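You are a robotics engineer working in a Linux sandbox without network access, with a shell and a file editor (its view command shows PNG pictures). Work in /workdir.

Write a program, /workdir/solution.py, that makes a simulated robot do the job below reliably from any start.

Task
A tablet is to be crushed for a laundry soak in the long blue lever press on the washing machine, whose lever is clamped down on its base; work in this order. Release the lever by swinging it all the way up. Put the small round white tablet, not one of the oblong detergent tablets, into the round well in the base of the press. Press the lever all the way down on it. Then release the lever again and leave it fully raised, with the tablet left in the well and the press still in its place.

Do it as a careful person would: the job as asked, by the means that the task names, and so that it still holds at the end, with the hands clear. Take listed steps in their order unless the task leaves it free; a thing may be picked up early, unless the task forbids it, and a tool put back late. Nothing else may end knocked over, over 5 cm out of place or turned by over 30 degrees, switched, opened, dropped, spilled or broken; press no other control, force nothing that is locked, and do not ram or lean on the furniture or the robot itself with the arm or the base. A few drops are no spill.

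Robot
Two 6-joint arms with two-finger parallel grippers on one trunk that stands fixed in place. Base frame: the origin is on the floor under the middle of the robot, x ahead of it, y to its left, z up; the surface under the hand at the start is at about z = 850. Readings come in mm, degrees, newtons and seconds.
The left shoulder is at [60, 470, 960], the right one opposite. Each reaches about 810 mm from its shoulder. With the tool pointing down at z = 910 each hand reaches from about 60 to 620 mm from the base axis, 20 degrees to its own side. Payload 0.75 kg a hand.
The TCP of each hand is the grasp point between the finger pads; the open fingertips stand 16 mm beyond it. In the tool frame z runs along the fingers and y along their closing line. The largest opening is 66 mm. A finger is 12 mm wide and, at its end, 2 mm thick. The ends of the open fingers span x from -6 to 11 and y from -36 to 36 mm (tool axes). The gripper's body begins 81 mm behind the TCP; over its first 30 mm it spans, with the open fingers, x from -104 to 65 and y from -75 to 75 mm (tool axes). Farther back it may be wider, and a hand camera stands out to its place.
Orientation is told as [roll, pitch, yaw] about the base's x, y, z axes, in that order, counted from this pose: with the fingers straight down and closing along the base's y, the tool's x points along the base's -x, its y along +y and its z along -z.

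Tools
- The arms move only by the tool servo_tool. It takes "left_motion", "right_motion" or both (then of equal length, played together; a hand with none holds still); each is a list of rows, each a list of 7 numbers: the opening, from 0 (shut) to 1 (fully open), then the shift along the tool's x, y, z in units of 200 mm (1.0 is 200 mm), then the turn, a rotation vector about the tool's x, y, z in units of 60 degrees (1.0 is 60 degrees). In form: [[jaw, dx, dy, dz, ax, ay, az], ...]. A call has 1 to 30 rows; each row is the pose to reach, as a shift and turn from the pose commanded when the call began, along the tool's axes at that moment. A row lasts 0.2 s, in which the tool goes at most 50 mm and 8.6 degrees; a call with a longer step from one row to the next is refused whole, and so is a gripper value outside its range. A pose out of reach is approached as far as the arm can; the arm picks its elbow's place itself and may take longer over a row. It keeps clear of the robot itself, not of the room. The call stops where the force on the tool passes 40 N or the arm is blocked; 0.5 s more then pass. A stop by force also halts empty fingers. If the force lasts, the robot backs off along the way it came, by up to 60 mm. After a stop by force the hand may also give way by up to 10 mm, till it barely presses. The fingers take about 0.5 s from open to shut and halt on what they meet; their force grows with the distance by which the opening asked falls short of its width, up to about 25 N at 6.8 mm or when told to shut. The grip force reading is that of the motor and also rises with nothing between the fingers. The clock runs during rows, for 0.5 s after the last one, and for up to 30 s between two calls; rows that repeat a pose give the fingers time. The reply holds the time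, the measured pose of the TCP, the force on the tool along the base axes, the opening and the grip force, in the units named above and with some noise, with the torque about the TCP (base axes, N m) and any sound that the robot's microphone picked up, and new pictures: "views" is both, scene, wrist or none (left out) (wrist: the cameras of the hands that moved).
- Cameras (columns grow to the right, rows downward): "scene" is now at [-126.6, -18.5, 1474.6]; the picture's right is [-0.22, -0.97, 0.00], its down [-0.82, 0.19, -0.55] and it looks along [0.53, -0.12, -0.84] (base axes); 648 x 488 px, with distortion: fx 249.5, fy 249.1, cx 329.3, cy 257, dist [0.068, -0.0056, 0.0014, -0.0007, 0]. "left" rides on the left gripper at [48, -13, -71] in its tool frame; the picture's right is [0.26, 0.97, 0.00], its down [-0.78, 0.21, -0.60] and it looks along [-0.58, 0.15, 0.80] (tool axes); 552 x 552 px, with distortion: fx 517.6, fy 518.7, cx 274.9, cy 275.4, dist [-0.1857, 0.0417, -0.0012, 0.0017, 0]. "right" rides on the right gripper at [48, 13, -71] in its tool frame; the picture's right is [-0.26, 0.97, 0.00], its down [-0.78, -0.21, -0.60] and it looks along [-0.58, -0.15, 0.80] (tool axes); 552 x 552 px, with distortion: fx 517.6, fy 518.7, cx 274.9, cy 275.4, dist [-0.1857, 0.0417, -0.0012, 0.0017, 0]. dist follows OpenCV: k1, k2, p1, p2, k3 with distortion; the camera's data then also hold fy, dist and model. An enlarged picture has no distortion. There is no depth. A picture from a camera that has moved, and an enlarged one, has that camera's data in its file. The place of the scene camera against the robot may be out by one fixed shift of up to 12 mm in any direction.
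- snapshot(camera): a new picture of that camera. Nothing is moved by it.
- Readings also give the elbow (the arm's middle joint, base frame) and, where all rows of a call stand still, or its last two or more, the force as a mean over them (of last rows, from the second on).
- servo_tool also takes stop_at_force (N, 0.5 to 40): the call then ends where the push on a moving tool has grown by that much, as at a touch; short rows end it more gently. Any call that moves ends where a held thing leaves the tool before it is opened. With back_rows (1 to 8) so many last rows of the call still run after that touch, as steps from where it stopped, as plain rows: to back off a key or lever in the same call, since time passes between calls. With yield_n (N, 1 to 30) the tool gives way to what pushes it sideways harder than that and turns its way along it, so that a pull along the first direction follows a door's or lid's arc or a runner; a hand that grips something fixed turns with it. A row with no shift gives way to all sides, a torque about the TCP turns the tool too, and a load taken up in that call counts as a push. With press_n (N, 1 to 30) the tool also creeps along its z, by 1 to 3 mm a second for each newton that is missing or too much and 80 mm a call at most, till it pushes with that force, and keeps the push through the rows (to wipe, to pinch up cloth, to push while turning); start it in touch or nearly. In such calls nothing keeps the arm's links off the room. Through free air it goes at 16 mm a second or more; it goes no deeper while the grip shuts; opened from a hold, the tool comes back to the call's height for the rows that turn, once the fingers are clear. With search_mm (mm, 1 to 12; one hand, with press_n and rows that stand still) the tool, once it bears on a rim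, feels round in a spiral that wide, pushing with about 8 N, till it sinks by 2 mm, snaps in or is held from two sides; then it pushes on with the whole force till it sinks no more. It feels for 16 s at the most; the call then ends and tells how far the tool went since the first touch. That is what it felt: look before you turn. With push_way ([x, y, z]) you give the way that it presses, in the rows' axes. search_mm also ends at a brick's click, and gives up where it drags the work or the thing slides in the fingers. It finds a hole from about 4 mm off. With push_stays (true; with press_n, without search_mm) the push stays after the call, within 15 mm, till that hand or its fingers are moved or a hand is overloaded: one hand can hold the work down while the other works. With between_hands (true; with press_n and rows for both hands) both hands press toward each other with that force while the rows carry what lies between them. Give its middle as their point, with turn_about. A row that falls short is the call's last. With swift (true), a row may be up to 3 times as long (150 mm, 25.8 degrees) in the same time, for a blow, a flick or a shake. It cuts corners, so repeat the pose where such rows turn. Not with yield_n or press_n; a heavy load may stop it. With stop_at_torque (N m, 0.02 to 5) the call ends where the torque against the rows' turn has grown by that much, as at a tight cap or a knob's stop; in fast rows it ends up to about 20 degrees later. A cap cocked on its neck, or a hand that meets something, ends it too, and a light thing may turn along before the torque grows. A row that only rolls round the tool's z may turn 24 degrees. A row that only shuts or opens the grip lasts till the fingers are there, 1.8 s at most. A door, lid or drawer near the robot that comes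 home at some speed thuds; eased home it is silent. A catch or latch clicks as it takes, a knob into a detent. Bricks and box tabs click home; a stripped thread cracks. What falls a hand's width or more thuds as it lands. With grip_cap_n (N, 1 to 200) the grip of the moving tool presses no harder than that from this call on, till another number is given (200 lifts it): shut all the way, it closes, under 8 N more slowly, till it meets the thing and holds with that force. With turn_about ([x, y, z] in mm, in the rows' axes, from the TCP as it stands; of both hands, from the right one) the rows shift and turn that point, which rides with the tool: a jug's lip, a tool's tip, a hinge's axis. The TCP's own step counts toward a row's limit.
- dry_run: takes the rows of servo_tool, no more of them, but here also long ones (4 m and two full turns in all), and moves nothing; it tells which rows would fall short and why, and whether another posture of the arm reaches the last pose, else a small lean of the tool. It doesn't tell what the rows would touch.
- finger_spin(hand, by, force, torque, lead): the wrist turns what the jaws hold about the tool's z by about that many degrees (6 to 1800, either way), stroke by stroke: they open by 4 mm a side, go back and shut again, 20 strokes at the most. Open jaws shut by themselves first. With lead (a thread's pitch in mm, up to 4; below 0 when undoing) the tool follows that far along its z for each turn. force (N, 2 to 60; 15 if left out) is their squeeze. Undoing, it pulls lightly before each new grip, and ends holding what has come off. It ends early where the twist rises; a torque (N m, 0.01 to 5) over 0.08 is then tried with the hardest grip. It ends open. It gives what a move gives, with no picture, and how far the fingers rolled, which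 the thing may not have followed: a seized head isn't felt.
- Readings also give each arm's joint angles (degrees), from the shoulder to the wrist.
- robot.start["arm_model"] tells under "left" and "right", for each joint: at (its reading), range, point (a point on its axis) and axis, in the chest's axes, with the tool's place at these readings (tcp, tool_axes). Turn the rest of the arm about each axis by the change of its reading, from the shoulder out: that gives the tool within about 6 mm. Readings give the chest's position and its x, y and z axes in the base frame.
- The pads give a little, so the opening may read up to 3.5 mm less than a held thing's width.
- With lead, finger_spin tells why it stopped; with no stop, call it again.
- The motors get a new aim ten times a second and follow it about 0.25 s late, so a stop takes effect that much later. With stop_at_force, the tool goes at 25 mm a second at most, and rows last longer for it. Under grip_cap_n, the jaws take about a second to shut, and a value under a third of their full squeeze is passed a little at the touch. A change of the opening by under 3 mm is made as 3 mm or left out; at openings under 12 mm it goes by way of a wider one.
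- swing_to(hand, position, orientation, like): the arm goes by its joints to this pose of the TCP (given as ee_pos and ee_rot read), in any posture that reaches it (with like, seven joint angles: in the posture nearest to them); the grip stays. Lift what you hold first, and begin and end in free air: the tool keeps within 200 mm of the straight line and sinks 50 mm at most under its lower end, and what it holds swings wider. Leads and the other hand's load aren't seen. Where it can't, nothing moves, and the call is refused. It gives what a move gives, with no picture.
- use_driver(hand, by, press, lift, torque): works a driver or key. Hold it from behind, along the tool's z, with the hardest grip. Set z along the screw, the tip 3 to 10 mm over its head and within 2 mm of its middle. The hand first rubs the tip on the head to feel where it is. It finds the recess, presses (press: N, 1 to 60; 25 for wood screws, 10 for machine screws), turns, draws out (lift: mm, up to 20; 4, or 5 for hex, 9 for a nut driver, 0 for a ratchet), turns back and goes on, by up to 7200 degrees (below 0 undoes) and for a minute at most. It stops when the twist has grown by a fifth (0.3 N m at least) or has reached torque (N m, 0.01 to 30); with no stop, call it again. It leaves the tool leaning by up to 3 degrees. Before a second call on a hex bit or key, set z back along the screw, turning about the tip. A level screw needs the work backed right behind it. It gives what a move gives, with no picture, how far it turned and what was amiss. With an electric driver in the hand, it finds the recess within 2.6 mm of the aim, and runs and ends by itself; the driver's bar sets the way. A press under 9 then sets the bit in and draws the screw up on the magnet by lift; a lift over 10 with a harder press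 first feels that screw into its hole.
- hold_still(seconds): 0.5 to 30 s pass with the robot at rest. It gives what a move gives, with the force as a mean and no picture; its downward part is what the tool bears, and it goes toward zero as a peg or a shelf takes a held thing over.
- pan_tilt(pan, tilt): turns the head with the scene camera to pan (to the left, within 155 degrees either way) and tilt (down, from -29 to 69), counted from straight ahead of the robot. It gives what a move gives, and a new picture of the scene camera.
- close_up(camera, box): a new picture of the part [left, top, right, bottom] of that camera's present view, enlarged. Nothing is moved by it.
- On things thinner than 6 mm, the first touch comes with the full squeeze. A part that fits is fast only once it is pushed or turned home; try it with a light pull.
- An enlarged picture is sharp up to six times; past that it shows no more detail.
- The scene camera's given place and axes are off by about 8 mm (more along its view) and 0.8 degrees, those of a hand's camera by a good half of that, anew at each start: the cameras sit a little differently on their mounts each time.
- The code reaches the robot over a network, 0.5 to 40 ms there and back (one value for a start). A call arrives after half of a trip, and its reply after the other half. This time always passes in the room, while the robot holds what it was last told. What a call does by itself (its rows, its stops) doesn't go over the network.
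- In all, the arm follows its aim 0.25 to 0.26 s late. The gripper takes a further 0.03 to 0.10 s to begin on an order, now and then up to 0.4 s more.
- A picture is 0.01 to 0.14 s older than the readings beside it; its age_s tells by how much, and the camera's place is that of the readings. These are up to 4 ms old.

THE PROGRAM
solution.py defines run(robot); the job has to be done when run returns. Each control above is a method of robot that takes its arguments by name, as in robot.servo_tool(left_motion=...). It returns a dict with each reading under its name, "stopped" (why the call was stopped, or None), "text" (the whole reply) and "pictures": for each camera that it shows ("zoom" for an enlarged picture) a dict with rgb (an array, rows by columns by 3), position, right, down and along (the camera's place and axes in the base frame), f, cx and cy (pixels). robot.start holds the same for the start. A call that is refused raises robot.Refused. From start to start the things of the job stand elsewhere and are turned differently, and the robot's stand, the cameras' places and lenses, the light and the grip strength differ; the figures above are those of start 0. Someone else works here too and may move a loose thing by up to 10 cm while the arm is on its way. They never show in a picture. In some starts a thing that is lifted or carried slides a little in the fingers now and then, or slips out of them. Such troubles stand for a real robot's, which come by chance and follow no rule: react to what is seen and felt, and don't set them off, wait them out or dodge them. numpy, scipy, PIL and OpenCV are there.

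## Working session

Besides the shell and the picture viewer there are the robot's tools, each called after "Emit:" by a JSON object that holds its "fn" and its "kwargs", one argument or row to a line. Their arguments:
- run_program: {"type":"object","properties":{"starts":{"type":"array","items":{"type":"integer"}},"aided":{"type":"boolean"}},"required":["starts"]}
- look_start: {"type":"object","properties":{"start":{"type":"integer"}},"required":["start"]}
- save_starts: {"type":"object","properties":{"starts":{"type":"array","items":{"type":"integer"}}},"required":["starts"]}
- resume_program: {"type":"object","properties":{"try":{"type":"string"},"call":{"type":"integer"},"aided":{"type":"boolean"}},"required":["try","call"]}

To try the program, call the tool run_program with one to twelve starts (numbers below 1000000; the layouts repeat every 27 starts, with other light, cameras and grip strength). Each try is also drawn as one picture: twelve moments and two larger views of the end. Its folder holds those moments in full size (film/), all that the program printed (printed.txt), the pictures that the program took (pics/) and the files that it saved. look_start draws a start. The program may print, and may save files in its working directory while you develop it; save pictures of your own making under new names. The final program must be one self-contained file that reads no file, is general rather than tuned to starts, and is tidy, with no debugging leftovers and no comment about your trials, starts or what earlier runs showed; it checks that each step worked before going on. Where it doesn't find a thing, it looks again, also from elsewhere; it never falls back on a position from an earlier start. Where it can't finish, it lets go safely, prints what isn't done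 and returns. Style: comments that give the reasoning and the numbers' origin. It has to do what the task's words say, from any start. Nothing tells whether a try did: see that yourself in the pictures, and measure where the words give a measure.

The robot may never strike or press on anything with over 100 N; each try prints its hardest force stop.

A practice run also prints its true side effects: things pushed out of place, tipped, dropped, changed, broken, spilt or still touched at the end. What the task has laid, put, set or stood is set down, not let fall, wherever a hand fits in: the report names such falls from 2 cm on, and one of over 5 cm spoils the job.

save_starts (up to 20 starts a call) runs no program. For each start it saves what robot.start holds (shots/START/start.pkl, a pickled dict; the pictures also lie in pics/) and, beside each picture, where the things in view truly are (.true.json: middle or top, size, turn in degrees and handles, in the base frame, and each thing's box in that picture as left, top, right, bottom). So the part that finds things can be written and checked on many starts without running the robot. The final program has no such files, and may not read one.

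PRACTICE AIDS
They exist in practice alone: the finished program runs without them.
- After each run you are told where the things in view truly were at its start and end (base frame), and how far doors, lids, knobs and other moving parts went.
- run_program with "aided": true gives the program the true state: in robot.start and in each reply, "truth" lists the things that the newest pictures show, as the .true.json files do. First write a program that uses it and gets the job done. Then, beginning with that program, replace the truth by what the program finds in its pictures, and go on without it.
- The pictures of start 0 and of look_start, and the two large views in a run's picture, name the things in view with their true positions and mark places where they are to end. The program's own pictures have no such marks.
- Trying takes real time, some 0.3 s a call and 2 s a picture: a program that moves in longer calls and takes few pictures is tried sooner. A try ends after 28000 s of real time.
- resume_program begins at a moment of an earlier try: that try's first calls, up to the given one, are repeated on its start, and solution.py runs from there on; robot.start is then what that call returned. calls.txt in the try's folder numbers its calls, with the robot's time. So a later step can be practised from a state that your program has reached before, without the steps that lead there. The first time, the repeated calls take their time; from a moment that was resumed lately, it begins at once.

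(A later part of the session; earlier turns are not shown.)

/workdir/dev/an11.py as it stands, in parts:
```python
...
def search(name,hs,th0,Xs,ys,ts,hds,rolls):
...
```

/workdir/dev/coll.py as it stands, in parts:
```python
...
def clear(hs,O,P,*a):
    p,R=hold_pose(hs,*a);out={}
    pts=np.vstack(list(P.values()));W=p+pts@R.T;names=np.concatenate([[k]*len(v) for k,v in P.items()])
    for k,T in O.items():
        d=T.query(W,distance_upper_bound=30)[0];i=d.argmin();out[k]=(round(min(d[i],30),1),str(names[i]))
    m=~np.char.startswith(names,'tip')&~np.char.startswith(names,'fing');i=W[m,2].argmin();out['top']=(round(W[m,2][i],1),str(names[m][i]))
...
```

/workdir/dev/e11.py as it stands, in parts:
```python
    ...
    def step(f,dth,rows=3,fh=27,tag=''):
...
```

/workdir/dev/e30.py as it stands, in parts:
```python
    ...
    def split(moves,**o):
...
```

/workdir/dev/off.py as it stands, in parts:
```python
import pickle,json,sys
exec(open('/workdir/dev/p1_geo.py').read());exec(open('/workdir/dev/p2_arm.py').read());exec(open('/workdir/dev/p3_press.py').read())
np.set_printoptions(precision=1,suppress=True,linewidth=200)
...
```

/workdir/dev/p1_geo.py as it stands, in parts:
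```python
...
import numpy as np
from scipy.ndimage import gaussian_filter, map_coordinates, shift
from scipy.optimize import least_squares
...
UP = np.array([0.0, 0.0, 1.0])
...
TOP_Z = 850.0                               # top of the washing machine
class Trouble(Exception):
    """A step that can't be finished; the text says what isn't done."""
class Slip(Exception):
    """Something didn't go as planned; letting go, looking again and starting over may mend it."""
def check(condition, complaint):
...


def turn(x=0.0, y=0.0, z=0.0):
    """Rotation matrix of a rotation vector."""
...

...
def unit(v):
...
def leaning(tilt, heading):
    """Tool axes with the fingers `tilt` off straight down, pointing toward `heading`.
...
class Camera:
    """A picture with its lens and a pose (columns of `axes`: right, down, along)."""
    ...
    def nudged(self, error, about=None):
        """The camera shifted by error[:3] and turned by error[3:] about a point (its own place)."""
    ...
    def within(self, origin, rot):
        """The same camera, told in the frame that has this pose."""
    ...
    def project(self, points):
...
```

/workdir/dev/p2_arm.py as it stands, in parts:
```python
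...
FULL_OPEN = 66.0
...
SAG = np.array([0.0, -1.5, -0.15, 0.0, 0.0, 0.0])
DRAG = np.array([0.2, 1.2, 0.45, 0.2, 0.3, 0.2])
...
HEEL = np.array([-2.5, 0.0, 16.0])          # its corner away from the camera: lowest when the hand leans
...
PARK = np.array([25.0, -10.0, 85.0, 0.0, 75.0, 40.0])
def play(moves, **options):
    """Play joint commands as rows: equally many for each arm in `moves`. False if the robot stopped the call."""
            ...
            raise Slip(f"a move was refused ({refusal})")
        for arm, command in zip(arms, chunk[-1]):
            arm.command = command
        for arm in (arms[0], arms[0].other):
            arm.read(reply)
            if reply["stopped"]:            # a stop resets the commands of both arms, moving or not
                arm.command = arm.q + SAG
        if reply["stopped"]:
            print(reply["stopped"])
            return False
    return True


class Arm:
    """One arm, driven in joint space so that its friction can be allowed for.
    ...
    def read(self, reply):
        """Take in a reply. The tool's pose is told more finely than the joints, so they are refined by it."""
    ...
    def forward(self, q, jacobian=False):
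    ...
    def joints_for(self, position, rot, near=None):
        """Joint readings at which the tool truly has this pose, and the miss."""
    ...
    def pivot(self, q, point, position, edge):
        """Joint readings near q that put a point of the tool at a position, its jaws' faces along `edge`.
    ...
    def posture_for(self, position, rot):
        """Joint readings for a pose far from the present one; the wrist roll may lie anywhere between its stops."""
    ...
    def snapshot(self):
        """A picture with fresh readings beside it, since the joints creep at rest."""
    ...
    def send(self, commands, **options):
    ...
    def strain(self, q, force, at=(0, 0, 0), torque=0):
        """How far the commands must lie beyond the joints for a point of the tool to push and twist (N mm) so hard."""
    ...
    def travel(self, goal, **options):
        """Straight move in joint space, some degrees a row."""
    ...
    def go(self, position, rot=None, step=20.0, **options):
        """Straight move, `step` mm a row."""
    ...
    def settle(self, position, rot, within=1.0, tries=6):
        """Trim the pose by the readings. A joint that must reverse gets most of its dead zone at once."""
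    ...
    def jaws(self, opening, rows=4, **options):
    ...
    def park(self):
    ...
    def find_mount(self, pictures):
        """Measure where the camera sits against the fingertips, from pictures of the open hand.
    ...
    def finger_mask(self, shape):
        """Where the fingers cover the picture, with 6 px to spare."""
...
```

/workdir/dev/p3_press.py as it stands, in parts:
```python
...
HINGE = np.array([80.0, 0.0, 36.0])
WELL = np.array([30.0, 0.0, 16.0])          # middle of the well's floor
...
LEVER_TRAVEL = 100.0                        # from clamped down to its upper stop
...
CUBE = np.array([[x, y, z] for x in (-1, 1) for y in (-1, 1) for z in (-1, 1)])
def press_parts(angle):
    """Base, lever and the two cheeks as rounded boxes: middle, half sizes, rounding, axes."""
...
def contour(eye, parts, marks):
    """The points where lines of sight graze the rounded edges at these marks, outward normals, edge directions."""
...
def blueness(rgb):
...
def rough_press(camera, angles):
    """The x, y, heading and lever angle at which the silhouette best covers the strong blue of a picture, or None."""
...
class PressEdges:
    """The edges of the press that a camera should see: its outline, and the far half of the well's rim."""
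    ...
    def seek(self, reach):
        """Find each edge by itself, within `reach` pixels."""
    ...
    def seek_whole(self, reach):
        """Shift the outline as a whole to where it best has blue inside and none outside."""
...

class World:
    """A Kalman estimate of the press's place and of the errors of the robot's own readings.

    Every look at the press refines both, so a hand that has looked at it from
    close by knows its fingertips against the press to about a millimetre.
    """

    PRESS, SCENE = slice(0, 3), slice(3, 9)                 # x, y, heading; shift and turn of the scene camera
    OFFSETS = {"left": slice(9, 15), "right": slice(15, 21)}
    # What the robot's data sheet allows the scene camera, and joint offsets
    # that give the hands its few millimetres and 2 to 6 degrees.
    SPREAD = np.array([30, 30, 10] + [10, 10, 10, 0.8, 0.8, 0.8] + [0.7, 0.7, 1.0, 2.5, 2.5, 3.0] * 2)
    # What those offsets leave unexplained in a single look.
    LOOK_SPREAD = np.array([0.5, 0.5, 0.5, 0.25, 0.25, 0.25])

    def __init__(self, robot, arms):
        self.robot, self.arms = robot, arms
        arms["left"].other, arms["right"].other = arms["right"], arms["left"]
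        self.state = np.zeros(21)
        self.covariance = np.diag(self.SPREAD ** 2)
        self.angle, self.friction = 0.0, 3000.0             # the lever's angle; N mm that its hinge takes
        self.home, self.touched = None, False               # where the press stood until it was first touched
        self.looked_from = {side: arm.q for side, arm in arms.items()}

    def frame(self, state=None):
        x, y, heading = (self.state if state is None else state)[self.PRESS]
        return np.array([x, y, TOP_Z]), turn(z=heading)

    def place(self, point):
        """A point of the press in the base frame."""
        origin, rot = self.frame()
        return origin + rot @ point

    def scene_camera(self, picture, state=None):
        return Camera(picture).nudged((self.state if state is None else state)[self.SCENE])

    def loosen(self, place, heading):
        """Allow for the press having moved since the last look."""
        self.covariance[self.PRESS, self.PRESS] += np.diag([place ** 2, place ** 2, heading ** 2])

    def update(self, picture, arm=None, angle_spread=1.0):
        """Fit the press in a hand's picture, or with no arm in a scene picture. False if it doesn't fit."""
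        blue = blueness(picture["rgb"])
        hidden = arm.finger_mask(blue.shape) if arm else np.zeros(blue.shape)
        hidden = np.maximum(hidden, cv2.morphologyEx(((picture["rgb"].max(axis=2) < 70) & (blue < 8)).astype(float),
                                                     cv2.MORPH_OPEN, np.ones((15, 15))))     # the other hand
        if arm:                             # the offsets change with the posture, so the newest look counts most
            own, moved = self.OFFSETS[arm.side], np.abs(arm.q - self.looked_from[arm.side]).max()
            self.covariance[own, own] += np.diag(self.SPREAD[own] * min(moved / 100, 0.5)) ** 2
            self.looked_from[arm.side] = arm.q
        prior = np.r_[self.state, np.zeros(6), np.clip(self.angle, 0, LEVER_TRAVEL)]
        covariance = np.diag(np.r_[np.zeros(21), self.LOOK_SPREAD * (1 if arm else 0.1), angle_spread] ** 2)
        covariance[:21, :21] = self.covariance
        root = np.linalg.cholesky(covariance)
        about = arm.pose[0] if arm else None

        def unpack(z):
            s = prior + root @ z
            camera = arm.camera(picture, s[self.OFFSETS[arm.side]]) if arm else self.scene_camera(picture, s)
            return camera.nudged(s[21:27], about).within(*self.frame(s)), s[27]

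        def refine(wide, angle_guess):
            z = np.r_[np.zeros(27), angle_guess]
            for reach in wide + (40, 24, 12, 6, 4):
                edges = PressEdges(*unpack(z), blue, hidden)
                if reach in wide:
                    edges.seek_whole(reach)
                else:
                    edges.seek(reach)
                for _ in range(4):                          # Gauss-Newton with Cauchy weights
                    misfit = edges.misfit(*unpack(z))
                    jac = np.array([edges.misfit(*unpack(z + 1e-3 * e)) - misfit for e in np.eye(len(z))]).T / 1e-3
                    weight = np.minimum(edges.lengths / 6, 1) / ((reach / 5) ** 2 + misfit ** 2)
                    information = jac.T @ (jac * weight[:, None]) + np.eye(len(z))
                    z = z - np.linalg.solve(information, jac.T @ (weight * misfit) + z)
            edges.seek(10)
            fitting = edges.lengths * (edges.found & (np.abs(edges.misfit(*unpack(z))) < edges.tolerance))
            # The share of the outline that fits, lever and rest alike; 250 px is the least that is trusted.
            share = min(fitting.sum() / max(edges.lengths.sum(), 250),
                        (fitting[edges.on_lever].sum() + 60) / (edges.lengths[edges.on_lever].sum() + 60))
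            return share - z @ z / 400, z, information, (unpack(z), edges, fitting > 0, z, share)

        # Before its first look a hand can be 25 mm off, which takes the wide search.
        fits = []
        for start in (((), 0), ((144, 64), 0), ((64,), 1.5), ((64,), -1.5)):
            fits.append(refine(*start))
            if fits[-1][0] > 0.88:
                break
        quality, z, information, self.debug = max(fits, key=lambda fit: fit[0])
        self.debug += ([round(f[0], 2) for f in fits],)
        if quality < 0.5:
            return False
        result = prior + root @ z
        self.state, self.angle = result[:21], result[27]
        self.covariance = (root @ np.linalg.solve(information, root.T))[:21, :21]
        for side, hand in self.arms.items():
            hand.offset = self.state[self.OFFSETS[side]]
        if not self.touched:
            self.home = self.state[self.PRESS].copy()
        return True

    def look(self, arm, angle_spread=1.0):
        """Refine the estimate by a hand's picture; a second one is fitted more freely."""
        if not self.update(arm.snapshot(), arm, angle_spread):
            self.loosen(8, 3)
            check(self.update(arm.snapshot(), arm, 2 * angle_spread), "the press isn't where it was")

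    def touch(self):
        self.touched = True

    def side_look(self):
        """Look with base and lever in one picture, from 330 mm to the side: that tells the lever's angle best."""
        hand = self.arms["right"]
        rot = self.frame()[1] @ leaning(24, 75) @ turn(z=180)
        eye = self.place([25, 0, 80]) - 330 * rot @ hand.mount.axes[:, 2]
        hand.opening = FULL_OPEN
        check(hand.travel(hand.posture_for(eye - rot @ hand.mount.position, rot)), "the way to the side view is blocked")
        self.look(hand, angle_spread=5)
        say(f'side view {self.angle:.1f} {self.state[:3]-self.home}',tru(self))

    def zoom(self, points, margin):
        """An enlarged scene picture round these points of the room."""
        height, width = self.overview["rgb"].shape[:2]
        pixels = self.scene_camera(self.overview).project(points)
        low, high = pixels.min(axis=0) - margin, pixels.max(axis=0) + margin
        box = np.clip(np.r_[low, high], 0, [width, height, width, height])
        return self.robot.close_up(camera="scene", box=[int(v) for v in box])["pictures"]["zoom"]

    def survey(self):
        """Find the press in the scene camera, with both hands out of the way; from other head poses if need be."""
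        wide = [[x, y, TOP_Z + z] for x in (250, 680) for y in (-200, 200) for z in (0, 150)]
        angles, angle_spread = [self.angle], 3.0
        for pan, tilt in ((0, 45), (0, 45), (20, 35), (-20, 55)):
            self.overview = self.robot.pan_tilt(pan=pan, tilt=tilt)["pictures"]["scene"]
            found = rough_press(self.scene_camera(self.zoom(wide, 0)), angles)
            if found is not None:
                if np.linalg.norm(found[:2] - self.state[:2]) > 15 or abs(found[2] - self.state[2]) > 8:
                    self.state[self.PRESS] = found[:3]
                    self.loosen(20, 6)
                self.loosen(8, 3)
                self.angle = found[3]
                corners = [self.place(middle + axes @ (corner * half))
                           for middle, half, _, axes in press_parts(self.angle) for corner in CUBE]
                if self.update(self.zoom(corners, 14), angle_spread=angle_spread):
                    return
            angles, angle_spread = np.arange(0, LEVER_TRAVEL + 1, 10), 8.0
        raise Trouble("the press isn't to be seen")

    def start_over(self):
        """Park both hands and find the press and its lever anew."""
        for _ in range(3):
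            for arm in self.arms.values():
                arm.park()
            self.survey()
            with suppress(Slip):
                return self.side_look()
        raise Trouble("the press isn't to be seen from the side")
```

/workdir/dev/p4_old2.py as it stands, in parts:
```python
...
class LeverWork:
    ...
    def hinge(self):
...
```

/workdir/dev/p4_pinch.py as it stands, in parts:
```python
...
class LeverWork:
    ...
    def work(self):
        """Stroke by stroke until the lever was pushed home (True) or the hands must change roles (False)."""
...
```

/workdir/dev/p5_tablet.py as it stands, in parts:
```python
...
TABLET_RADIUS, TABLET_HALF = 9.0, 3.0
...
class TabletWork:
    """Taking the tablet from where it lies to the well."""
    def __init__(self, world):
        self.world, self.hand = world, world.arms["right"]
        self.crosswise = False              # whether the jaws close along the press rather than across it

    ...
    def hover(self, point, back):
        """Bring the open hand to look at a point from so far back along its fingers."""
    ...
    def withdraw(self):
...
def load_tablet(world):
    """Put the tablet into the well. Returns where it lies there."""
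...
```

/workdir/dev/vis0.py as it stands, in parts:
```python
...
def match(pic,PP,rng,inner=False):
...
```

View /workdir/start0/pics/000_scene.png

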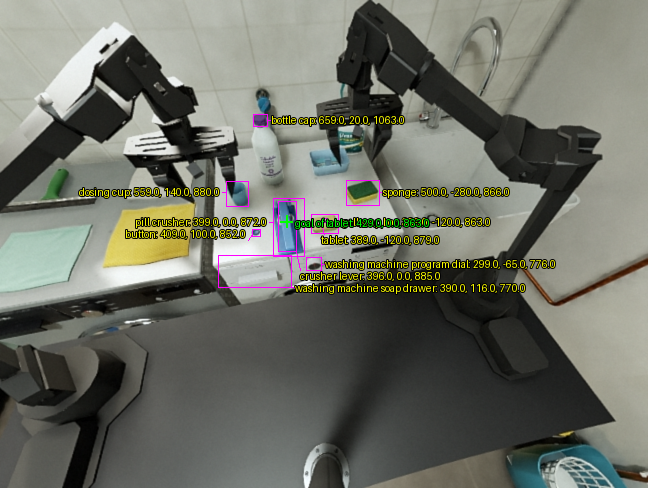

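```bash
cd /workdir/dev; cp p3_press.py p3_v1.py; cp p4_lever.py p4_v2.py; cp p5_tablet.py p5_v2.py; cp p6_main.py p6_v1.py
python - <<'E'
s=open('p3_press.py').read()
i=s.index('class World:')
s=s[:i]+'''class World:
    """A Kalman estimate of the press's place and of the errors of the robot's own readings.

    Every look at the press refines both, so a hand that has looked at it from
    close by knows its fingertips against the press to about a millimetre.
    """

    PRESS, SCENE = slice(0, 3), slice(3, 9)                 # x, y, heading; shift and turn of the scene camera
    # The side view is always taken in one posture. With joint offsets of its
    # own, which then stay the same, it tells truly how far the press has moved.
    OFFSETS = {"left": slice(9, 15), "right": slice(15, 21), "side view": slice(21, 27)}
    # What the robot's data sheet allows the scene camera, and joint offsets
    # that give the hands its few millimetres and 2 to 6 degrees.
    SPREAD = np.array([30, 30, 10] + [10, 10, 10, 0.8, 0.8, 0.8] + [0.7, 0.7, 1.0, 2.5, 2.5, 3.0] * 3)
    # What those offsets leave unexplained in a single look.
    LOOK_SPREAD = np.array([0.5, 0.5, 0.5, 0.25, 0.25, 0.25])

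    def __init__(self, robot):
        self.robot = robot
        self.left, self.right = Arm(robot, "left"), Arm(robot, "right")
        self.left.other, self.right.other = self.right, self.left
        self.state = np.zeros(len(self.SPREAD))
        self.covariance = np.diag(self.SPREAD ** 2)
        right, side = self.OFFSETS["right"], self.OFFSETS["side view"]      # one arm, so mostly the same offsets
        self.covariance[right, side] = self.covariance[side, right] = 0.85 * self.covariance[right, right]
        self.looked_from, self.overview = {}, None
        self.home, self.left_at = None, None                # where the press belongs; where the hands last left it
        self.angle, self.pressed = 0.0, False               # the lever's angle; whether it has been down on the tablet
        self.friction, self.pinning = 3000.0, 30.0          # N mm that the hinge takes; most newtons on the base

    def frame(self, state=None):
        x, y, heading = (self.state if state is None else state)[self.PRESS]
        return np.array([x, y, TOP_Z]), turn(z=heading)

    def place(self, point):
        """A point of the press in the base frame."""
        origin, rot = self.frame()
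        return origin + rot @ point

    def local(self, point):
        """A point of the base frame in that of the press."""
        origin, rot = self.frame()
        return (point - origin) @ rot

    def scene_camera(self, picture, state=None):
        return Camera(picture).nudged((self.state if state is None else state)[self.SCENE])

    def loosen(self, place, heading):
        """Allow for the press having moved since the last look."""
        self.covariance[self.PRESS, self.PRESS] += np.diag([place ** 2, place ** 2, heading ** 2])

    def update(self, picture, arm=None, view=None, angle_spread=1.0):
        """Fit the press in a hand's picture, or with no arm in a scene picture. False if it doesn't fit."""
        blue = blueness(picture["rgb"])
        hidden = arm.finger_mask(blue.shape) if arm else np.zeros(blue.shape)
        hidden = np.maximum(hidden, cv2.morphologyEx(((picture["rgb"].max(axis=2) < 70) & (blue < 8)).astype(float),
                                                     cv2.MORPH_OPEN, np.ones((15, 15))))     # the other hand
        if arm:                             # the offsets change with the posture, so the newest look counts most
            own, moved = self.OFFSETS[view], np.abs(arm.q - self.looked_from.get(view, arm.q)).max()
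            self.covariance[own, own] += np.diag(self.SPREAD[own] * min(moved / 100, 0.5)) ** 2
            self.looked_from[view] = arm.q
        # Fitted are the state, this look's own error and the lever's angle, all in units of their spread.
        size = len(self.state)
        prior = np.r_[self.state, np.zeros(6), np.clip(self.angle, 0, LEVER_TRAVEL)]
        root = block_diag(np.linalg.cholesky(self.covariance), np.diag(self.LOOK_SPREAD * (1 if arm else 0.1)), angle_spread)

        def unpack(z):
            s = prior + root @ z
            if arm:
                camera = arm.camera(picture, s[own]).nudged(s[size:-1], about=arm.pose[0])
            else:
                camera = self.scene_camera(picture, s).nudged(s[size:-1])
            return camera.within(*self.frame(s)), s[-1]

        def refine(wide, angle_guess):
            z = np.r_[np.zeros(size + 6), angle_guess]
            for reach in wide + (40, 24, 12, 6, 4):
                edges = PressEdges(*unpack(z), blue, hidden)
                if reach in wide:
                    edges.seek_whole(reach)
                else:
                    edges.seek(reach)
                for _ in range(4):                          # Gauss-Newton with Cauchy weights
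                    misfit = edges.misfit(*unpack(z))
                    jac = np.array([edges.misfit(*unpack(z + 1e-3 * e)) - misfit for e in np.eye(len(z))]).T / 1e-3
                    weight = np.minimum(edges.lengths / 6, 1) / ((reach / 5) ** 2 + misfit ** 2)
                    information = jac.T @ (jac * weight[:, None]) + np.eye(len(z))
                    z = z - np.linalg.solve(information, jac.T @ (weight * misfit) + z)
            edges.seek(10)
            fitting = edges.lengths * (edges.found & (np.abs(edges.misfit(*unpack(z))) < edges.tolerance))
            # The share of the outline that fits, lever and rest alike; 250 px is the least that is trusted.
            share = min(fitting.sum() / max(edges.lengths.sum(), 250),
                        (fitting[edges.on_lever].sum() + 60) / (edges.lengths[edges.on_lever].sum() + 60))
            note(share - z @ z / 400, unpack(z), edges, fitting > 0, z)
            return share - z @ z / 400, z, information

        # Before its first look a hand can be 25 mm off, which takes the wide search.
        fits = []
        for start in (((), 0), ((144, 64), 0), ((64,), 1.5), ((64,), -1.5)):
            fits.append(refine(*start))
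            if fits[-1][0] > 0.88:
                break
        quality, z, information = max(fits, key=lambda fit: fit[0])
        if quality < 0.5:
            return False
        result = prior + root @ z
        self.state, self.angle = result[:size], result[-1]
        self.covariance = (root @ np.linalg.solve(information, root.T))[:size, :size]
        for hand in (self.left, self.right):
            hand.offset = self.state[self.OFFSETS[hand.side]]
        return True

    def look(self, arm, angle_spread=1.0, view=None):
        """Refine the estimate by a hand's picture; a second one is fitted more freely."""
        if not self.update(arm.snapshot(), arm, view or arm.side, angle_spread):
            self.loosen(8, 3)
            check(self.update(arm.snapshot(), arm, view or arm.side, 2 * angle_spread), "the press isn't where it was")

    def side_look(self):
        """Look with base and lever in one picture, from 330 mm to the side: that tells the lever's angle best."""
        hand = self.right
        rot = self.frame()[1] @ leaning(24, 75) @ turn(z=180)
        eye = self.place([25, 0, 80]) - 330 * rot @ hand.mount.axes[:, 2]
        hand.opening = FULL_OPEN
        check(hand.travel(hand.posture_for(eye - rot @ hand.mount.position, rot)), "the way to the side view is blocked")
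        self.look(hand, angle_spread=5, view="side view")
        say(f'side view {self.angle:.1f} {self.state[:2]-(0 if self.home is None else self.home)} {self.state[2]:.1f}',tru(self))

    def zoom(self, points, margin):
        """An enlarged scene picture round these points of the room."""
        height, width = self.overview["rgb"].shape[:2]
        pixels = self.scene_camera(self.overview).project(points)
        low, high = pixels.min(axis=0) - margin, pixels.max(axis=0) + margin
        box = np.clip(np.r_[low, high], 0, [width, height, width, height])
        return self.robot.close_up(camera="scene", box=[int(v) for v in box])["pictures"]["zoom"]

    def survey(self):
        """Find the press in the scene camera, with both hands out of the way; from other head poses if need be."""
        wide = [[x, y, TOP_Z + z] for x in (250, 680) for y in (-200, 200) for z in (0, 150)]
        angles, angle_spread = [self.angle], 3.0
        for pan, tilt in ((0, 45), (0, 45), (20, 35), (-20, 55)):
            self.overview = self.robot.pan_tilt(pan=pan, tilt=tilt)["pictures"]["scene"]
            found = rough_press(self.scene_camera(self.zoom(wide, 0)), angles)
            if found is not None:
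                if np.linalg.norm(found[:2] - self.state[:2]) > 15 or abs(found[2] - self.state[2]) > 8:
                    self.state[self.PRESS] = found[:3]
                    self.loosen(20, 6)
                self.loosen(8, 3)
                self.angle = found[3]
                corners = [self.place(middle + axes @ (corner * half))
                           for middle, half, _, axes in press_parts(self.angle) for corner in CUBE]
                if self.update(self.zoom(corners, 14), angle_spread=angle_spread):
                    return
            angles, angle_spread = np.arange(0, LEVER_TRAVEL + 1, 10), 8.0
        raise Trouble("the press isn't to be seen")

    def start_over(self):
        """Park both hands and find the press and its lever anew."""
        for _ in range(3):
            self.right.park()
            self.left.park()
            self.survey()
            with suppress(Slip):
                self.side_look()
                place = self.state[:2].copy()
                if self.home is None:
                    self.home = place
                elif self.left_at is not None and np.linalg.norm(place - self.left_at) > 20:
                    self.home = self.home + place - self.left_at            # someone else moved it, so it stays there
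                self.left_at = place
                return
        raise Trouble("the press isn't to be seen from the side")

    def persist(self, step, *arguments):
        """Do a step of the job. After a slip, look at everything anew and go on from how things then stand."""
        for _ in range(6):
            try:
                return step(self, *arguments)
            except Slip as slip:
                complaint = str(slip)
                print(f"{complaint}; looking again")
                self.start_over()
        raise Trouble(complaint)
'''
open('p3_press.py','w').write(s)
s=open('p1_geo.py').read()
s=s.replace('from scipy.ndimage','from scipy.linalg import block_diag\nfrom scipy.ndimage')
open('p1_geo.py','w').write(s)
s=open('p2_arm.py').read()
s=s.replace('            print(reply["stopped"])\n','            say(reply["stopped"][:75])\n')
open('p2_arm.py','w').write(s)
E
cat > p4_lever.py <<'E'


# ------------------------------------------------------------------ the lever
# The press weighs 4 N and stands loose on a slippery top, and its hinge takes
# 2 to 4 N m. So the left hand pins the base while one open finger of the right
# hand takes the lever's end round.

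BASE_TOP = 11.0
RESTING = 10.0                              # newtons with which the base is pinned between strokes
TABLE_SHARE = 4.0                           # newtons of a level push that the machine's top takes
# Where the base is pinned (x, y, tilt, heading): beside the lever, far from the end that the press would
# tip over. That is the hinge's end when the lever is lifted, and the front when it is pulled from upright.
AT_FRONT, AT_HINGE = (-45, 21, 43, -97), (50, 28, 43, -70)
LEVER_LENGTH, LEVER_MIDDLE, LEVER_HALF = 190.0, 1.0, 5.2    # its mid-plane lies 1 mm over the hinge
END_RADIUS = 177.0                          # where the fingertip meets it
WAYPOINTS = (38, 72)                        # the wrist alone takes the fingertip through about 35 degrees
FRICTION_RANGE = (1500, 4300)               # N mm; more would take the hold past the robot's 40 N
GIVE = 0.47                                 # degrees by which the lever trails its aim for each newton missing
FROM_FRONT = np.array([[0, 0, 1.0], [-1, 0, 0], [0, -1, 0]])    # level, one finger over the other, camera to the right
# The fingertip that works: the lower one pushes from the front, the far one pulls from the side.
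WORKING_TIP = {1: np.array([2.7, FULL_OPEN / 2, 16]), -1: HEEL + [0, FULL_OPEN / 2, 0]}


class Hold:
    """The left hand pins the base for the length of a `with` block.

    Its jaws close level, so that it bears on the edge of its pads: they have
    three times the friction of a finger's back.
    """

    def __init__(self, world, spot):
        self.world, self.hand, self.spot = world, world.left, spot
        self.pinned = None                  # the joints as the fingertip bears on the base
        self.way_out = []

    def __enter__(self):
        try:
            self.pin()
            self.recentre()
        except Slip:
            self.let_go()
            raise
        return self

    def __exit__(self, failure, *_):
        try:
            if failure is None:
                self.recentre()
                self.world.left_at = self.world.state[:2].copy()
        finally:
            self.let_go()

    def pose(self, back=0.0, up=0.0):
        x, y, tilt, heading = self.spot
        rot = self.world.frame()[1] @ leaning(tilt, heading)
        return self.world.place([x, y, BASE_TOP + up]) - rot @ (HEEL + [0, 0, back]), rot

    def fingertip(self):
        position, rot = self.hand.pose
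        return position + rot @ HEEL

    def pressing(self, newtons, against=np.zeros(3)):
        """The command with which the hand stays put, presses down this hard, and meets a push on the press."""
        level = against * [1, 1, 0]
        back = -unit(level) * np.clip(np.linalg.norm(level) - TABLE_SHARE, 0, 0.65 * newtons)
        down, back = (self.hand.strain(self.pinned, force, HEEL) for force in (-newtons * UP, back))
        # The elbow is stiff enough unaided, and its share would bring the force reading near the limit.
        return self.pinned + SAG + down + back * [1, 1, 0, 1, 1, 1]

    def rest(self, newtons=RESTING):
        self.pinned = self.hand.q
        self.hand.send([self.pressing(newtons)] * 2)

    def pin(self):
        world, hand = self.world, self.hand
        position, rot = self.pose(back=80)
        self.way_out = [position, position + [0, 80, 60]]
        hand.opening = FULL_OPEN            # shut, the fingers fill the picture
        check(hand.travel(hand.posture_for(self.way_out[-1], rot)), "the way to the base is blocked")
        for back in (80, 42):
            check(hand.go(*self.pose(back)), "the way to the base is blocked")
            world.look(hand)
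        hand.jaws(0, rows=2)
        world.left_at, self.pinned = None, hand.q
        check(hand.go(*self.pose(back=8), step=10), "the way to the base is blocked")
        hand.settle(*self.pose(back=8), within=1.2)
        check(hand.go(*self.pose(up=-2), step=4), "the base was met too early")
        self.rest()
        self.rest()
        say('pin',world.local(self.fingertip()))
        # Under load, a stretched arm reads up to 6 mm lower than it is.
        check(-9 < self.fingertip()[2] - TOP_Z - BASE_TOP < 6, "the fingertip isn't on the base")

    def recentre(self):
        """The base creeps under the fingertip in a stroke. Slide it back to its place, if it is 5 mm off."""
        world, hand = self.world, self.hand
        way = np.r_[world.home - world.state[:2], 0]
        if np.linalg.norm(way) < 5:
            return
        tip = self.fingertip()
        goal = hand.joints_for(hand.pose[0] + way, hand.pose[1])[0]
        lag = SAG + np.clip(4 * (goal - hand.q), -DRAG, DRAG)
        force = -RESTING * UP + 2.5 * unit(way)
        commands = np.linspace(hand.q, goal, 3 + int(np.linalg.norm(way) / 5))[1:] + lag + hand.strain(goal, force, HEEL)
        undisturbed = hand.send([*commands, commands[-1]])
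        self.rest()
        world.state[:2] += (self.fingertip() - tip)[:2]
        world.loosen(3, 2)
        say('drag',way[:2],(self.fingertip() - tip),tru(world))
        check(undisturbed, "the press wouldn't slide")

    def let_go(self):
        hand = self.hand
        with suppress(Slip):
            if self.pinned is not None:
                self.rest(0)
                position, rot = hand.pose
                hand.go(position - 15 * rot[:, 2])
            for position in self.way_out:
                hand.go(position)


class LeverWork:
    """The right hand works the lever, upward (way 1) or downward (way -1), for the length of a `with` block."""

    def __init__(self, hold, way):
        self.hold, self.way = hold, way
        self.world, self.hand, self.tip = hold.world, hold.world.right, WORKING_TIP[way]
        self.aimed, self.lag = None, None   # where a stroke has the joints, and their friction

    def __enter__(self):
        """Bring the hand along its fingers toward the lever, looking at the press on the way."""
        world, hand = self.world, self.hand
        # From the front, the camera sees enough of the press only from where the lowered lever is taken.
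        low = 0.0 if self.way > 0 and world.angle > 15 else None
        check(hand.travel(hand.posture_for(*self.stance(100, low))), "the way to the lever is blocked")
        world.look(hand, angle_spread=3)
        try:
            check(hand.go(*self.stance(40, low)), "the way to the lever is blocked")
            world.look(hand, angle_spread=2)
            if low is not None:
                check(hand.go(*self.stance(100, low)) and hand.go(*self.stance(100)), "the way to the lever is blocked")
            check(hand.go(*self.stance(25)), "the way to the lever is blocked")
        except Slip:
            self.leave()
            raise
        return self

    def __exit__(self, failure, *_):
        if failure:
            self.hand.send([self.hand.q + SAG] * 2)         # unloaded first
        self.leave()
        if not failure:
            self.world.side_look()

    def leave(self):
        """Draw the fingers away from the lever: upward when they lie on it, else back along themselves."""
        position, rot = self.hand.pose
        with suppress(Slip):
            if self.way < 0 and self.world.angle < 20:
                self.hand.go(position + 40 * UP)
            else:
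                self.hand.go(position - 35 * rot[:, 2])
                self.hand.go(position - 80 * rot[:, 2] + 30 * UP)

    def contact(self, angle, rot, gap=0.0):
        """Where the fingertip is with the lever at this angle; off its face, if the lever's end rests on the finger."""
        if self.way > 0:
            slope = np.degrees(np.arcsin(-rot[2, 2]))
            gap += (LEVER_LENGTH - END_RADIUS) * np.tan(np.radians(max(slope - angle, 0)))
        # A little to the left of the middle, since the base is held on its left.
        return self.world.place(HINGE + turn(y=angle) @ [-END_RADIUS, 5, LEVER_MIDDLE - self.way * (LEVER_HALF + gap)])

    def stance(self, back=0.0, angle=None):
        """The hand's pose before a stroke, or so far back from it."""
        angle = self.world.angle if angle is None else angle
        if self.way > 0:
            # Low down, a flatter hand would meet the robot's own table; high up, a steeper one is out of reach.
            dip = np.interp(angle, [0, 40, 72], [np.interp(self.world.state[0], [385, 430], [34, 28]), 25, 10])
            rot, gap = turn(z=np.interp(angle, [66, 90], [0, 10])) @ turn(y=dip) @ FROM_FRONT, 4 + angle / 25
        else:
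            rot, gap = leaning(np.interp(angle, [0, 38, 100], [40, 76, 92]), np.interp(angle, [38, 72, 100], [110, 90, 85])), 8
        return self.contact(angle, rot, gap) - rot @ (self.tip + [0, 0, back]) + 0.4 * max(back - 25, 0) * UP, rot

    def push(self, angle):
        """The force that moves the lever at this angle. Leaning on the hinge keeps a pulled press from tipping."""
        inward = np.interp(angle, [0, 30], [0.25, 0] if self.way > 0 else [0, 0.5])
        return self.world.frame()[1] @ turn(y=angle) @ [inward, 0, self.way] * self.world.friction / END_RADIUS

    def felt_angle(self):
        """The lever's angle by the fingertip that bears on it."""
        position, rot = self.hand.pose
        x, _, z = self.world.local(position + rot @ self.tip) - HINGE
        return np.degrees(np.arctan2(z, -x) - np.arcsin((LEVER_MIDDLE - self.way * LEVER_HALF) / np.hypot(x, z)))

    def drive(self, angles, loads):
        """One call: the fingertip goes through these angles with these shares of the push, and the hold to match.

        False if the robot stopped it for the force; the base is then pinned less hard from there on.
        """
        world, hand, hold = self.world, self.hand, self.hold
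        level = world.frame()[1][:, 1] if self.way > 0 else UP
        commands, holds, tip = [], [], hold.fingertip()
        for angle, load in zip(angles, loads):
            rot = hand.forward(self.aimed + hand.offset)[1]
            ahead = hand.pivot(self.aimed, self.tip, self.contact(angle, rot, gap=4 * (load == 0)), level)
            self.lag = np.clip(self.lag + 10 * (ahead - self.aimed), -DRAG, DRAG) * [1, 0, 0, 1, 1, 1]
            self.aimed, push = ahead, load * self.push(angle)
            commands.append(ahead + SAG + self.lag + hand.strain(ahead, push, self.tip))
            holds.append(hold.pressing(min(RESTING + 2 * np.linalg.norm(push), world.pinning), push))
        undisturbed = play({hand: commands, hold.hand: holds})
        moved = hold.fingertip() - tip
        world.state[:2] += moved[:2]        # the press goes with the fingertip
        if loads[-1] == 1:
            world.angle = np.clip(self.felt_angle(), 0, LEVER_TRAVEL)
            say(f'>{angles[-1]:.1f} felt {self.felt_angle():.2f} f{world.friction:.0f} H{moved} F{np.linalg.norm(hand.force):.0f},{np.linalg.norm(hold.hand.force):.0f}',tru(world),heard(hand))
        check(np.linalg.norm(moved) < 15 and abs(moved[2]) < 6, "the hold on the base gave way")
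        if not undisturbed:
            world.pinning = max(world.pinning - 2, 22)
            hold.rest()
        return undisturbed

    def stroke(self, aim):
        """Set the fingertip to the lever, take up the force and move it to `aim`."""
        world, hand = self.world, self.hand
        check(hand.go(*self.stance(), step=10), "the fingers met the lever")
        hand.settle(*self.stance(), within=1.5, tries=3)
        self.hold.pinned, self.aimed, self.lag = self.hold.hand.q, hand.q, hand.command - hand.q - SAG
        angles = np.linspace(world.angle, aim, int(abs(aim - world.angle) / 4.5) + 2)
        world.loosen(5, 2)
        return self.drive([world.angle, world.angle, *angles], [0.2, 0.6, *np.ones(len(angles))])

    def ease_off(self):
        self.drive([self.world.angle] * 2, [0.4, 0])

    def swing(self, goal):
        """Stroke by stroke to `goal`. By how much a free stroke falls short tells the hinge's friction."""
        world, way = self.world, self.way
        for _ in range(7):
            aim = next((w for w in WAYPOINTS[::way] if way * world.angle + 10 < way * w < way * goal), goal)
            undisturbed = self.stroke(aim)
            shortfall = way * (aim - world.angle)
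            if undisturbed and aim < LEVER_TRAVEL:
                world.friction = np.clip(world.friction + 0.7 * shortfall / GIVE * END_RADIUS, *FRICTION_RANGE)
            self.ease_off()
            if undisturbed and aim == goal and shortfall < 10:
                return
        raise Slip("the lever doesn't follow the finger")

    def press_home(self, expected):
        """Go down in small steps until the lever has stopped following the fingertip's aim: it bears on the tablet.

        1.2 degrees of extra trail are 2.5 N at the lever's end and 10 N on the tablet.
        """
        world = self.world
        aim = min(expected + 10, world.angle - 3)
        check(self.stroke(aim), "the stroke was stopped")
        free_trail = world.angle - aim
        while world.angle - aim < free_trail + 1.2 and aim > -5:
            free_trail = min(free_trail, world.angle - aim)
            aim -= 2.0 if world.angle > expected + 5 else 0.7
            check(self.drive([aim] * 2, [1, 1]), "the stroke was stopped")
        self.ease_off()
E
cat > p6_main.py <<'E'


# ------------------------------------------------------------------ the job

RAM_FACE = 21.0                             # under the hinge, with the lever level
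SURE = 1.2                                  # degrees to which the side view tells the lever's angle


def resting_angle(seat):
    """The lever's angle when the ram bears on the tablet: its face meets the tablet's edge nearest the hinge."""
    x, _, z = HINGE - seat - [TABLET_RADIUS, 0, TABLET_HALF]
    return np.degrees(np.arcsin(RAM_FACE / np.hypot(x, z)) - np.arctan2(z, x))


def lift_lever(hold):
    with LeverWork(hold, 1) as work:
        work.swing(LEVER_TRAVEL + 5)        # aimed past the stop, so that the lever is pushed against it


def release(world):
    with Hold(world, AT_FRONT) as hold:
        lift_lever(hold)
    check(world.angle > LEVER_TRAVEL - SURE, "the lever isn't all the way up")


def press_and_release(world, seat):
    """From 38 degrees down and up again, one hold does; the press is never loose while its ram is on the tablet."""
    if not world.pressed and world.angle > WAYPOINTS[0] + 10:
        with Hold(world, AT_HINGE) as hold, LeverWork(hold, -1) as work:
            work.swing(WAYPOINTS[0])
        mark(world)
    with Hold(world, AT_FRONT) as hold:
        if not world.pressed:
            with LeverWork(hold, -1) as work:
                work.press_home(resting_angle(seat))
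            check(world.angle < resting_angle(seat) + SURE, "the lever isn't down on the tablet")
            world.pressed = True
        lift_lever(hold)
    check(world.angle > LEVER_TRAVEL - SURE, "the lever isn't all the way up")


def run(robot):
    robot=Counted(robot)
    try:
        world = World(robot)
        for arm in (world.left, world.right):
            arm.swing(PARK)
            arm.find_mount([robot.start["pictures"][arm.side], arm.snapshot()])
        world.start_over()
        world.persist(release)
        world.left.park()
        mark(world)
        seat = load_tablet(world)
        mark(world)
        say('goal',resting_angle(seat))
        world.persist(press_and_release, seat)
        world.left.park()
        mark(world)
        job = TabletWork(world)
        job.hover(world.place(WELL), 30)
        seat = job.seat()
        job.withdraw()
        job.hand.park()
        print("done" if seat is not None else "not done: the tablet isn't seen in the well")
    except (Trouble, Slip) as trouble:
        print(f"not done: {trouble}")
    say(' '*1500)
E
sed -i 's/world.arms\["right"\]/world.right/' p5_tablet.py
cat > dbg.py <<'E'


import pickle
from PIL import Image
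np.set_printoptions(precision=1,suppress=True,linewidth=200)
CNT=[0];NOTES=[];KEPT=[0]
def note(*a):NOTES.append(a)
_upd=World.update
def _update(self,picture,arm=None,view=None,angle_spread=1.0):
    CNT[0]+=1;NOTES.clear()
    rec=dict(picture=picture,side=arm and arm.side,q=arm and arm.q,width=arm and arm.width,mount=arm and (arm.mount.position,arm.mount.axes),view=view,spread=angle_spread,state=self.state.copy(),cov=self.covariance.copy(),angle=self.angle)
    ok=_upd(self,picture,arm,view,angle_spread)
    q,(cam,ang),edges,fit,z=max(NOTES,key=lambda n:n[0])
    im=cam.picture['rgb'].copy()
    pts=np.vstack([contour(cam.position,press_parts(ang),edges.marks)[0],edges.rim])
    for (u,v),f,e in zip(cam.project(pts),fit,edges.expected):
        if abs(u)<3000 and abs(v)<3000: cv2.circle(im,(round(u),round(v)),2,(0,255,0) if f else (255,0,0) if e else (255,255,0),-1)
    tag=view[0] if view else 'S'
    Image.fromarray(im).save(f'fit_{CNT[0]:02d}_{tag}.jpg',quality=85)
    if q<.65:
        pickle.dump(rec,open(f'look_{CNT[0]:02d}.pkl','wb'))
        print(f'  {CNT[0]}{tag}{"" if ok else " BAD"} q{q:.2f} z{z@z:.0f} a{ang:.1f} {self.state[:3]}')
    return ok
World.update=_update
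def tru(W):
    if 'truth' not in W.robot.start:return ''
    T=W.robot.snapshot(camera='scene')['truth']
    return ' '.join(f"L{t['now']}" if 'now' in t else f"P{t['centre'][0]:.0f},{t['centre'][1]:.0f}/{t['yaw']+90:.0f}{'/T'+str(t['tilt']) if t['tilt'] else ''}" for t in T if t['name'] in('pill crusher','crusher lever') and 'centre' in t)
class Counted:
    def __init__(s,r,n=0): s.__dict__.update(r=r,n=n,start=r.start,Refused=r.Refused)
    def __getattr__(s,k):
        if k.startswith('__'):raise AttributeError(k)
        f=getattr(s.r,k)
        def g(**a):
            out=f(**a);s.n+=1;return out
        return g
def _plain(o):
    d={k:v for k,v in o.__dict__.items() if k not in('robot','left','right','reply','mount','other')}
    if 'mount' in o.__dict__:d['mount']=dict(o.mount.__dict__)
    return d
def mark(W):
    if not isinstance(W.robot,Counted):return
    n=W.robot.n
    pickle.dump(dict(W=_plain(W),arms={a.side:_plain(a) for a in(W.left,W.right)}),open(f'state_{n}.pkl','wb'))
    print(f'[{n}]',end=' ')
def load_state(robot,run,n):
    d=pickle.load(open(f'/workdir/runs/{run}/state_{n}.pkl','rb'));robot=Counted(robot,n)
    W=World.__new__(World);W.__dict__.update(d['W']);W.robot=robot
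    for s in d['arms']:
        a=Arm.__new__(Arm);a.__dict__.update(d['arms'][s]);a.robot=robot;a.reply=robot.start
        m=Camera.__new__(Camera);m.__dict__.update(a.mount);a.mount=m;setattr(W,s,a)
    W.left.other,W.right.other=W.right,W.left
    return W
def keep(camera,*a):
    KEPT[0]+=1;pickle.dump((camera.picture,camera.position,camera.axes,a),open(f'tab_{KEPT[0]:02d}.pkl','wb'));Image.fromarray(camera.picture['rgb']).save(f'tab_{KEPT[0]:02d}.jpg',quality=90)
def trutab(W):
    if 'truth' not in W.robot.start:return ''
    for c in('right','scene'):
        for t in W.robot.snapshot(camera=c)['truth']:
            if t['name']=='tablet':return f"T{t['centre']}/{t['tilt']}"
    return 'T?'
def say(*a):print(*a)
def heard(a):return ' '.join(l for l in a.reply['text'].split('\n') if 'heard' in l)
E
cat fake.py; cat t_plan.py; cat coll.py | head -60
```

```text
# kinematic stand-in: records hand poses of the whole plan, reports reach and clearance
exec(open('/workdir/dev/coll.py').read())
exec(open('/workdir/dev/p4_lever.py').read())
import os
if os.path.exists('/workdir/dev/p5_tablet.py'):exec(open('/workdir/dev/p5_tablet.py').read())
tru=lambda w:''
LOG=[];TAG=['']
_strain=Arm.strain
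Arm.strain=lambda s,q,*a,**k:np.zeros(6)
DRAG=DRAG*0;SAG=SAG*0
def play(moves,**o):
    A=list(moves);T=0
    for step in np.stack([moves[a] for a in A],axis=1):
        n=1
        for a,c in zip(A,step):
            (p0,r0),(p1,r1)=a.forward(a.q),a.forward(c);n=max(n,int(max(np.linalg.norm(p1-p0)/48,np.linalg.norm(rotvec(r1@r0.T))/8.3))+1)
        T+=.2*n
        for a,c in zip(A,step):a.q=a.command=c;a.width=a.opening
        LOG.append((TAG[0],W.angle,{s:(a.q.copy(),a.opening) for s,a in arms.items()},[a.side for a in A]))
    TIME[0]+=T+.5
    return True
TIME=[0]
def _swing(s,q):s.q=s.command=q;TIME[0]+=1
Arm.swing=_swing
def _look(s,arm,angle_spread=1):TIME[0]+=1.5
World.look=_look
def setup(c,hd=0):
    global W
    LOG.clear();TIME[0]=0
    for a in arms.values():a.q=a.command=PARK.copy();a.opening=66
    W=World(robot,arms);W.state[:3]=[*c,hd];W.home=W.state[:3].copy();W.friction=3300
    return W
HC={}
def hpts(sign,w):
    k=(sign,round(w))
    if k not in HC:
        P=hand(sign,w,5.);HC[k]=(np.vstack(list(P.values())),np.concatenate([[n]*len(v) for n,v in P.items()]))
    return HC[k]
a_=np.radians(np.arange(0,360,15))
cyl=lambda x,y,r,z0,z1:surf([(x+r*np.cos(t),y+r*np.sin(t),z) for t in a_ for z in(z0,z1)],4)
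OB={k:cKDTree(v) for k,v in dict(soap=surf(box((-37,17),(-161,-79),(0,26))),tablet=cyl(-10,-120,9,26,32),cup=cyl(160,140,30,0,60),bottle=cyl(260,20,45,0,221),sponge=surf(box((55,145),(-315,-245),(0,32))),
    base=surf(box((-100,100),(-37.5,37.5),(0,11))),cheek=np.vstack([surf(box((60,95),(19*s,26*s),(11,45)),2) for s in(1,-1)]+[cyl(30,0,27,11,19)])).items()}
LEV=cKDTree(np.vstack([surf(box((-190,10),(-15,15),(-4,6))),cyl(-50,0,18,-21,-4)]))
def report(limit=14):
    O,Rp=W.frame();res={}
    for tag,ang,st,mov in LOG:
        P={}
        for s,(q,w) in st.items():
            p,R=arms[s].forward(q);pts,names=hpts(arms[s].sign,w);P[s]=((p+pts@R.T-O)@Rp,names,p+pts@R.T)
        def put(k,d,names):
            i=d.argmin();key=(tag,k)
            if d[i]<res.get(key,(99,))[0]:res[key]=(round(d[i]),str(names[i]))
        for s in mov:
            X,names,G=P[s];body=~np.char.startswith(names,'tip')
            for k,T in OB.items():put(s[0]+'-'+k,T.query(X[body],distance_upper_bound=40)[0],names[body])
            put(s[0]+'-top',X[body,2],names[body])
            put(s[0]+'-rtable',np.hypot(np.maximum(G[:,0]-150,0),np.maximum(G[:,2]-893,0)),names)
            if 'stroke' not in tag:
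                b2=body&~np.char.startswith(names,'fing') if 'in' in tag else body
                put(s[0]+'-lever',LEV.query((X[b2]-HINGE)@turn(y=ang),distance_upper_bound=40)[0],names[b2])
            q=st[s][0];m=np.minimum(q-arms[s].limits[0],arms[s].limits[1]-q);put(s[0]+'-limit',m+8,[f'j{i+1}' for i in range(6)])
        put('hands',cKDTree(P['left'][0]).query(P['right'][0],distance_upper_bound=40)[0],P['right'][1])
    return {k:v for k,v in res.items() if v[0]<limit and k[1]!='l-base'}
exec(open('/workdir/dev/fake.py').read())
import io,contextlib
def wrap(name):
    f=getattr(LeverWork,name)
    def g(s,*a,**k):
        old=TAG[0];TAG[0]=(old+'.' if old else '')+name[:7]+('+' if s.way>0 else '-')*(not old)+(str(a[0]) if name=='stroke' else '')
        try:return f(s,*a,**k)
        finally:TAG[0]=old
    setattr(LeverWork,name,g)
for n in('pin','unpin','come_in','stroke','leave','square_up','side_look','withdraw'):wrap(n)
def job(c):
    W=setup(c);msg='';tr=[]
    def st(j,a,sq=True):
        if sq:j.square_up()
        j.stroke(a);z=j.hand.pose[1][:,2];tr.append(f'{a}:h{np.degrees(np.arctan2(z[1],z[0])):.0f},d{np.degrees(np.arcsin(-z[2])):.0f}')
    try:
      with contextlib.redirect_stdout(io.StringIO()):
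        j=LeverWork(W,100);j.side_look();j.pin();j.come_in();st(j,38);st(j,72);st(j,104);j.leave();j.unpin();j.side_look()
        j=LeverWork(W,0);j.pin();j.come_in();st(j,72);st(j,38);st(j,-3);j.leave();j.unpin();j.side_look()
    except Slip as e:msg=f'SLIP {e} {LOG[-1][0]}'
    return f'{c} t={TIME[0]:.0f} {msg} {tr}\n'+''.join(f' {k[0]}/{k[1]}:{v[0]}{v[1]}' for k,v in report().items() if not(k[1]=='l-cheek' and 'fing' in v[1] or k[1]=='l-top' and v[0]>9))+'\n'
from multiprocessing import Pool
for o in Pool(2).map(job,[(383,0),(400,-50),(490,3),(401,50),(462,50),(475,-50)]):print(o,end='')
exec(open('/workdir/dev/off.py').read())
from scipy.spatial import cKDTree, ConvexHull
import itertools
def surf(V,step=3.):
    V=np.array(V,float);h=ConvexHull(V);out=[]
    for s in h.simplices:
        a,b,c=V[s];n=int(max(np.linalg.norm(b-a),np.linalg.norm(c-a),np.linalg.norm(c-b))/step)+1
        for i in range(n+1):
            for j in range(n+1-i):out.append(a+(b-a)*i/n+(c-a)*j/n)
    out=np.array(out);_,k=np.unique(np.round(out/step*1.3),axis=0,return_index=True)
    return out[k]
def box(x,y,z):return list(itertools.product(x,y,z))
def hand(sign,w,step=3.):
    P={}
    for s in(1,-1):
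        f1=box((-2.5,8),(0,2),(16,))+box((-6,12),(0,6.7),(-2,))
        f2=box((-6,12),(0,6.7),(-2,))+box((-27,29),(0,25),(-48,-60))+box((-20,20),(0,25),(-81,))
        P[f'tip{s}']=(surf(f1,step/2)+[0,w/2,0])*[1,s,1];P[f'fing{s}']=(surf(f2,step)+[0,w/2,0])*[1,s,1]
    P['rail']=surf(box((-40,33),(-75,75),(-110,-81)),step)
    P['cam']=surf(box((33,65),(-13*sign-13,-13*sign+13),(-100,-66)),step)
    P['brk']=surf(box((-117,-40),(-22,22),(-140,-93)),step)
    P['wrist']=surf(box((-30,30),(-30,30),(-230,-110)),step*1.5)
    return P
def under(t,h): return turn(z=h)@turn(y=-t)@TOOL_DOWN
def lever_pose(th,t,sign,r=178,psi1=25):
    psi=np.interp(th,[50,100],[0,psi1])
    return HINGE+turn(y=th)@[-r,0,1],turn(*(turn(y=th)@[sign*psi,0,0]))@under(t,0)
def dedupe(P,s=3):
    _,k=np.unique(np.round(P/s),axis=0,return_index=True);return P[k]
def obstacles(hs,th0=0):
    O={}
    L=surf(box((-190,10),(-15,15),(-4,6)))
    O['lever']=dedupe(np.vstack([HINGE+L@turn(y=th).T for th in np.arange(th0,101,2)]))
    H=np.vstack(list(hand(-hs,30,4).values()));H2=np.vstack(list(hand(-hs,44,4).values()))
    S=[]
    for th in np.arange(th0,101,4):
        for t in(58,70,82):
            p,R=lever_pose(th,t,-hs);S.append(p+H@R.T)
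    for th in(th0,100):
        p,R=lever_pose(th,58 if th==th0 else 80,-hs);S.append(p+H2@R.T)
    S=np.vstack(S);O['lhand']=dedupe(S[S[:,1]*hs>0])
    O['soap']=np.vstack([surf(box((-37,17),(-161,-79),(0,26))),surf(box((-19,-1),(-129,-111),(26,32)))])
    a=np.radians(np.arange(0,360,15))
    O['cup']=surf([(160+30*np.cos(x),140+30*np.sin(x),z) for x in a for z in(0,60)])
    O['button']=surf(box((-3,23),(87,113),(0,4)))
    O['cheek']=np.vstack([surf(box((60,95),(19*s,26*s),(11,45)),2) for s in(1,-1)]+[surf([(30+27.3*np.cos(x),27.3*np.sin(x),z) for x in a for z in(11,19)],2)])
    return {k:cKDTree(v) for k,v in O.items()}
TIP=np.array([2.7,0,17])
def hold_pose(hs,X,y,t,hd,roll):
    R=leaning(t,-hs*hd)@turn(z=hs*roll)
    return np.array([X,hs*y,11])-R@TIP,R
def clear(hs,O,P,*a):
    p,R=hold_pose(hs,*a);out={}
    pts=np.vstack(list(P.values()));W=p+pts@R.T;names=np.concatenate([[k]*len(v) for k,v in P.items()])
    for k,T in O.items():
        d=T.query(W,distance_upper_bound=30)[0];i=d.argmin();out[k]=(round(min(d[i],30),1),str(names[i]))
    m=~np.char.startswith(names,'tip')&~np.char.startswith(names,'fing');i=W[m,2].argmin();out['top']=(round(W[m,2][i],1),str(names[m][i]))
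    return out
```

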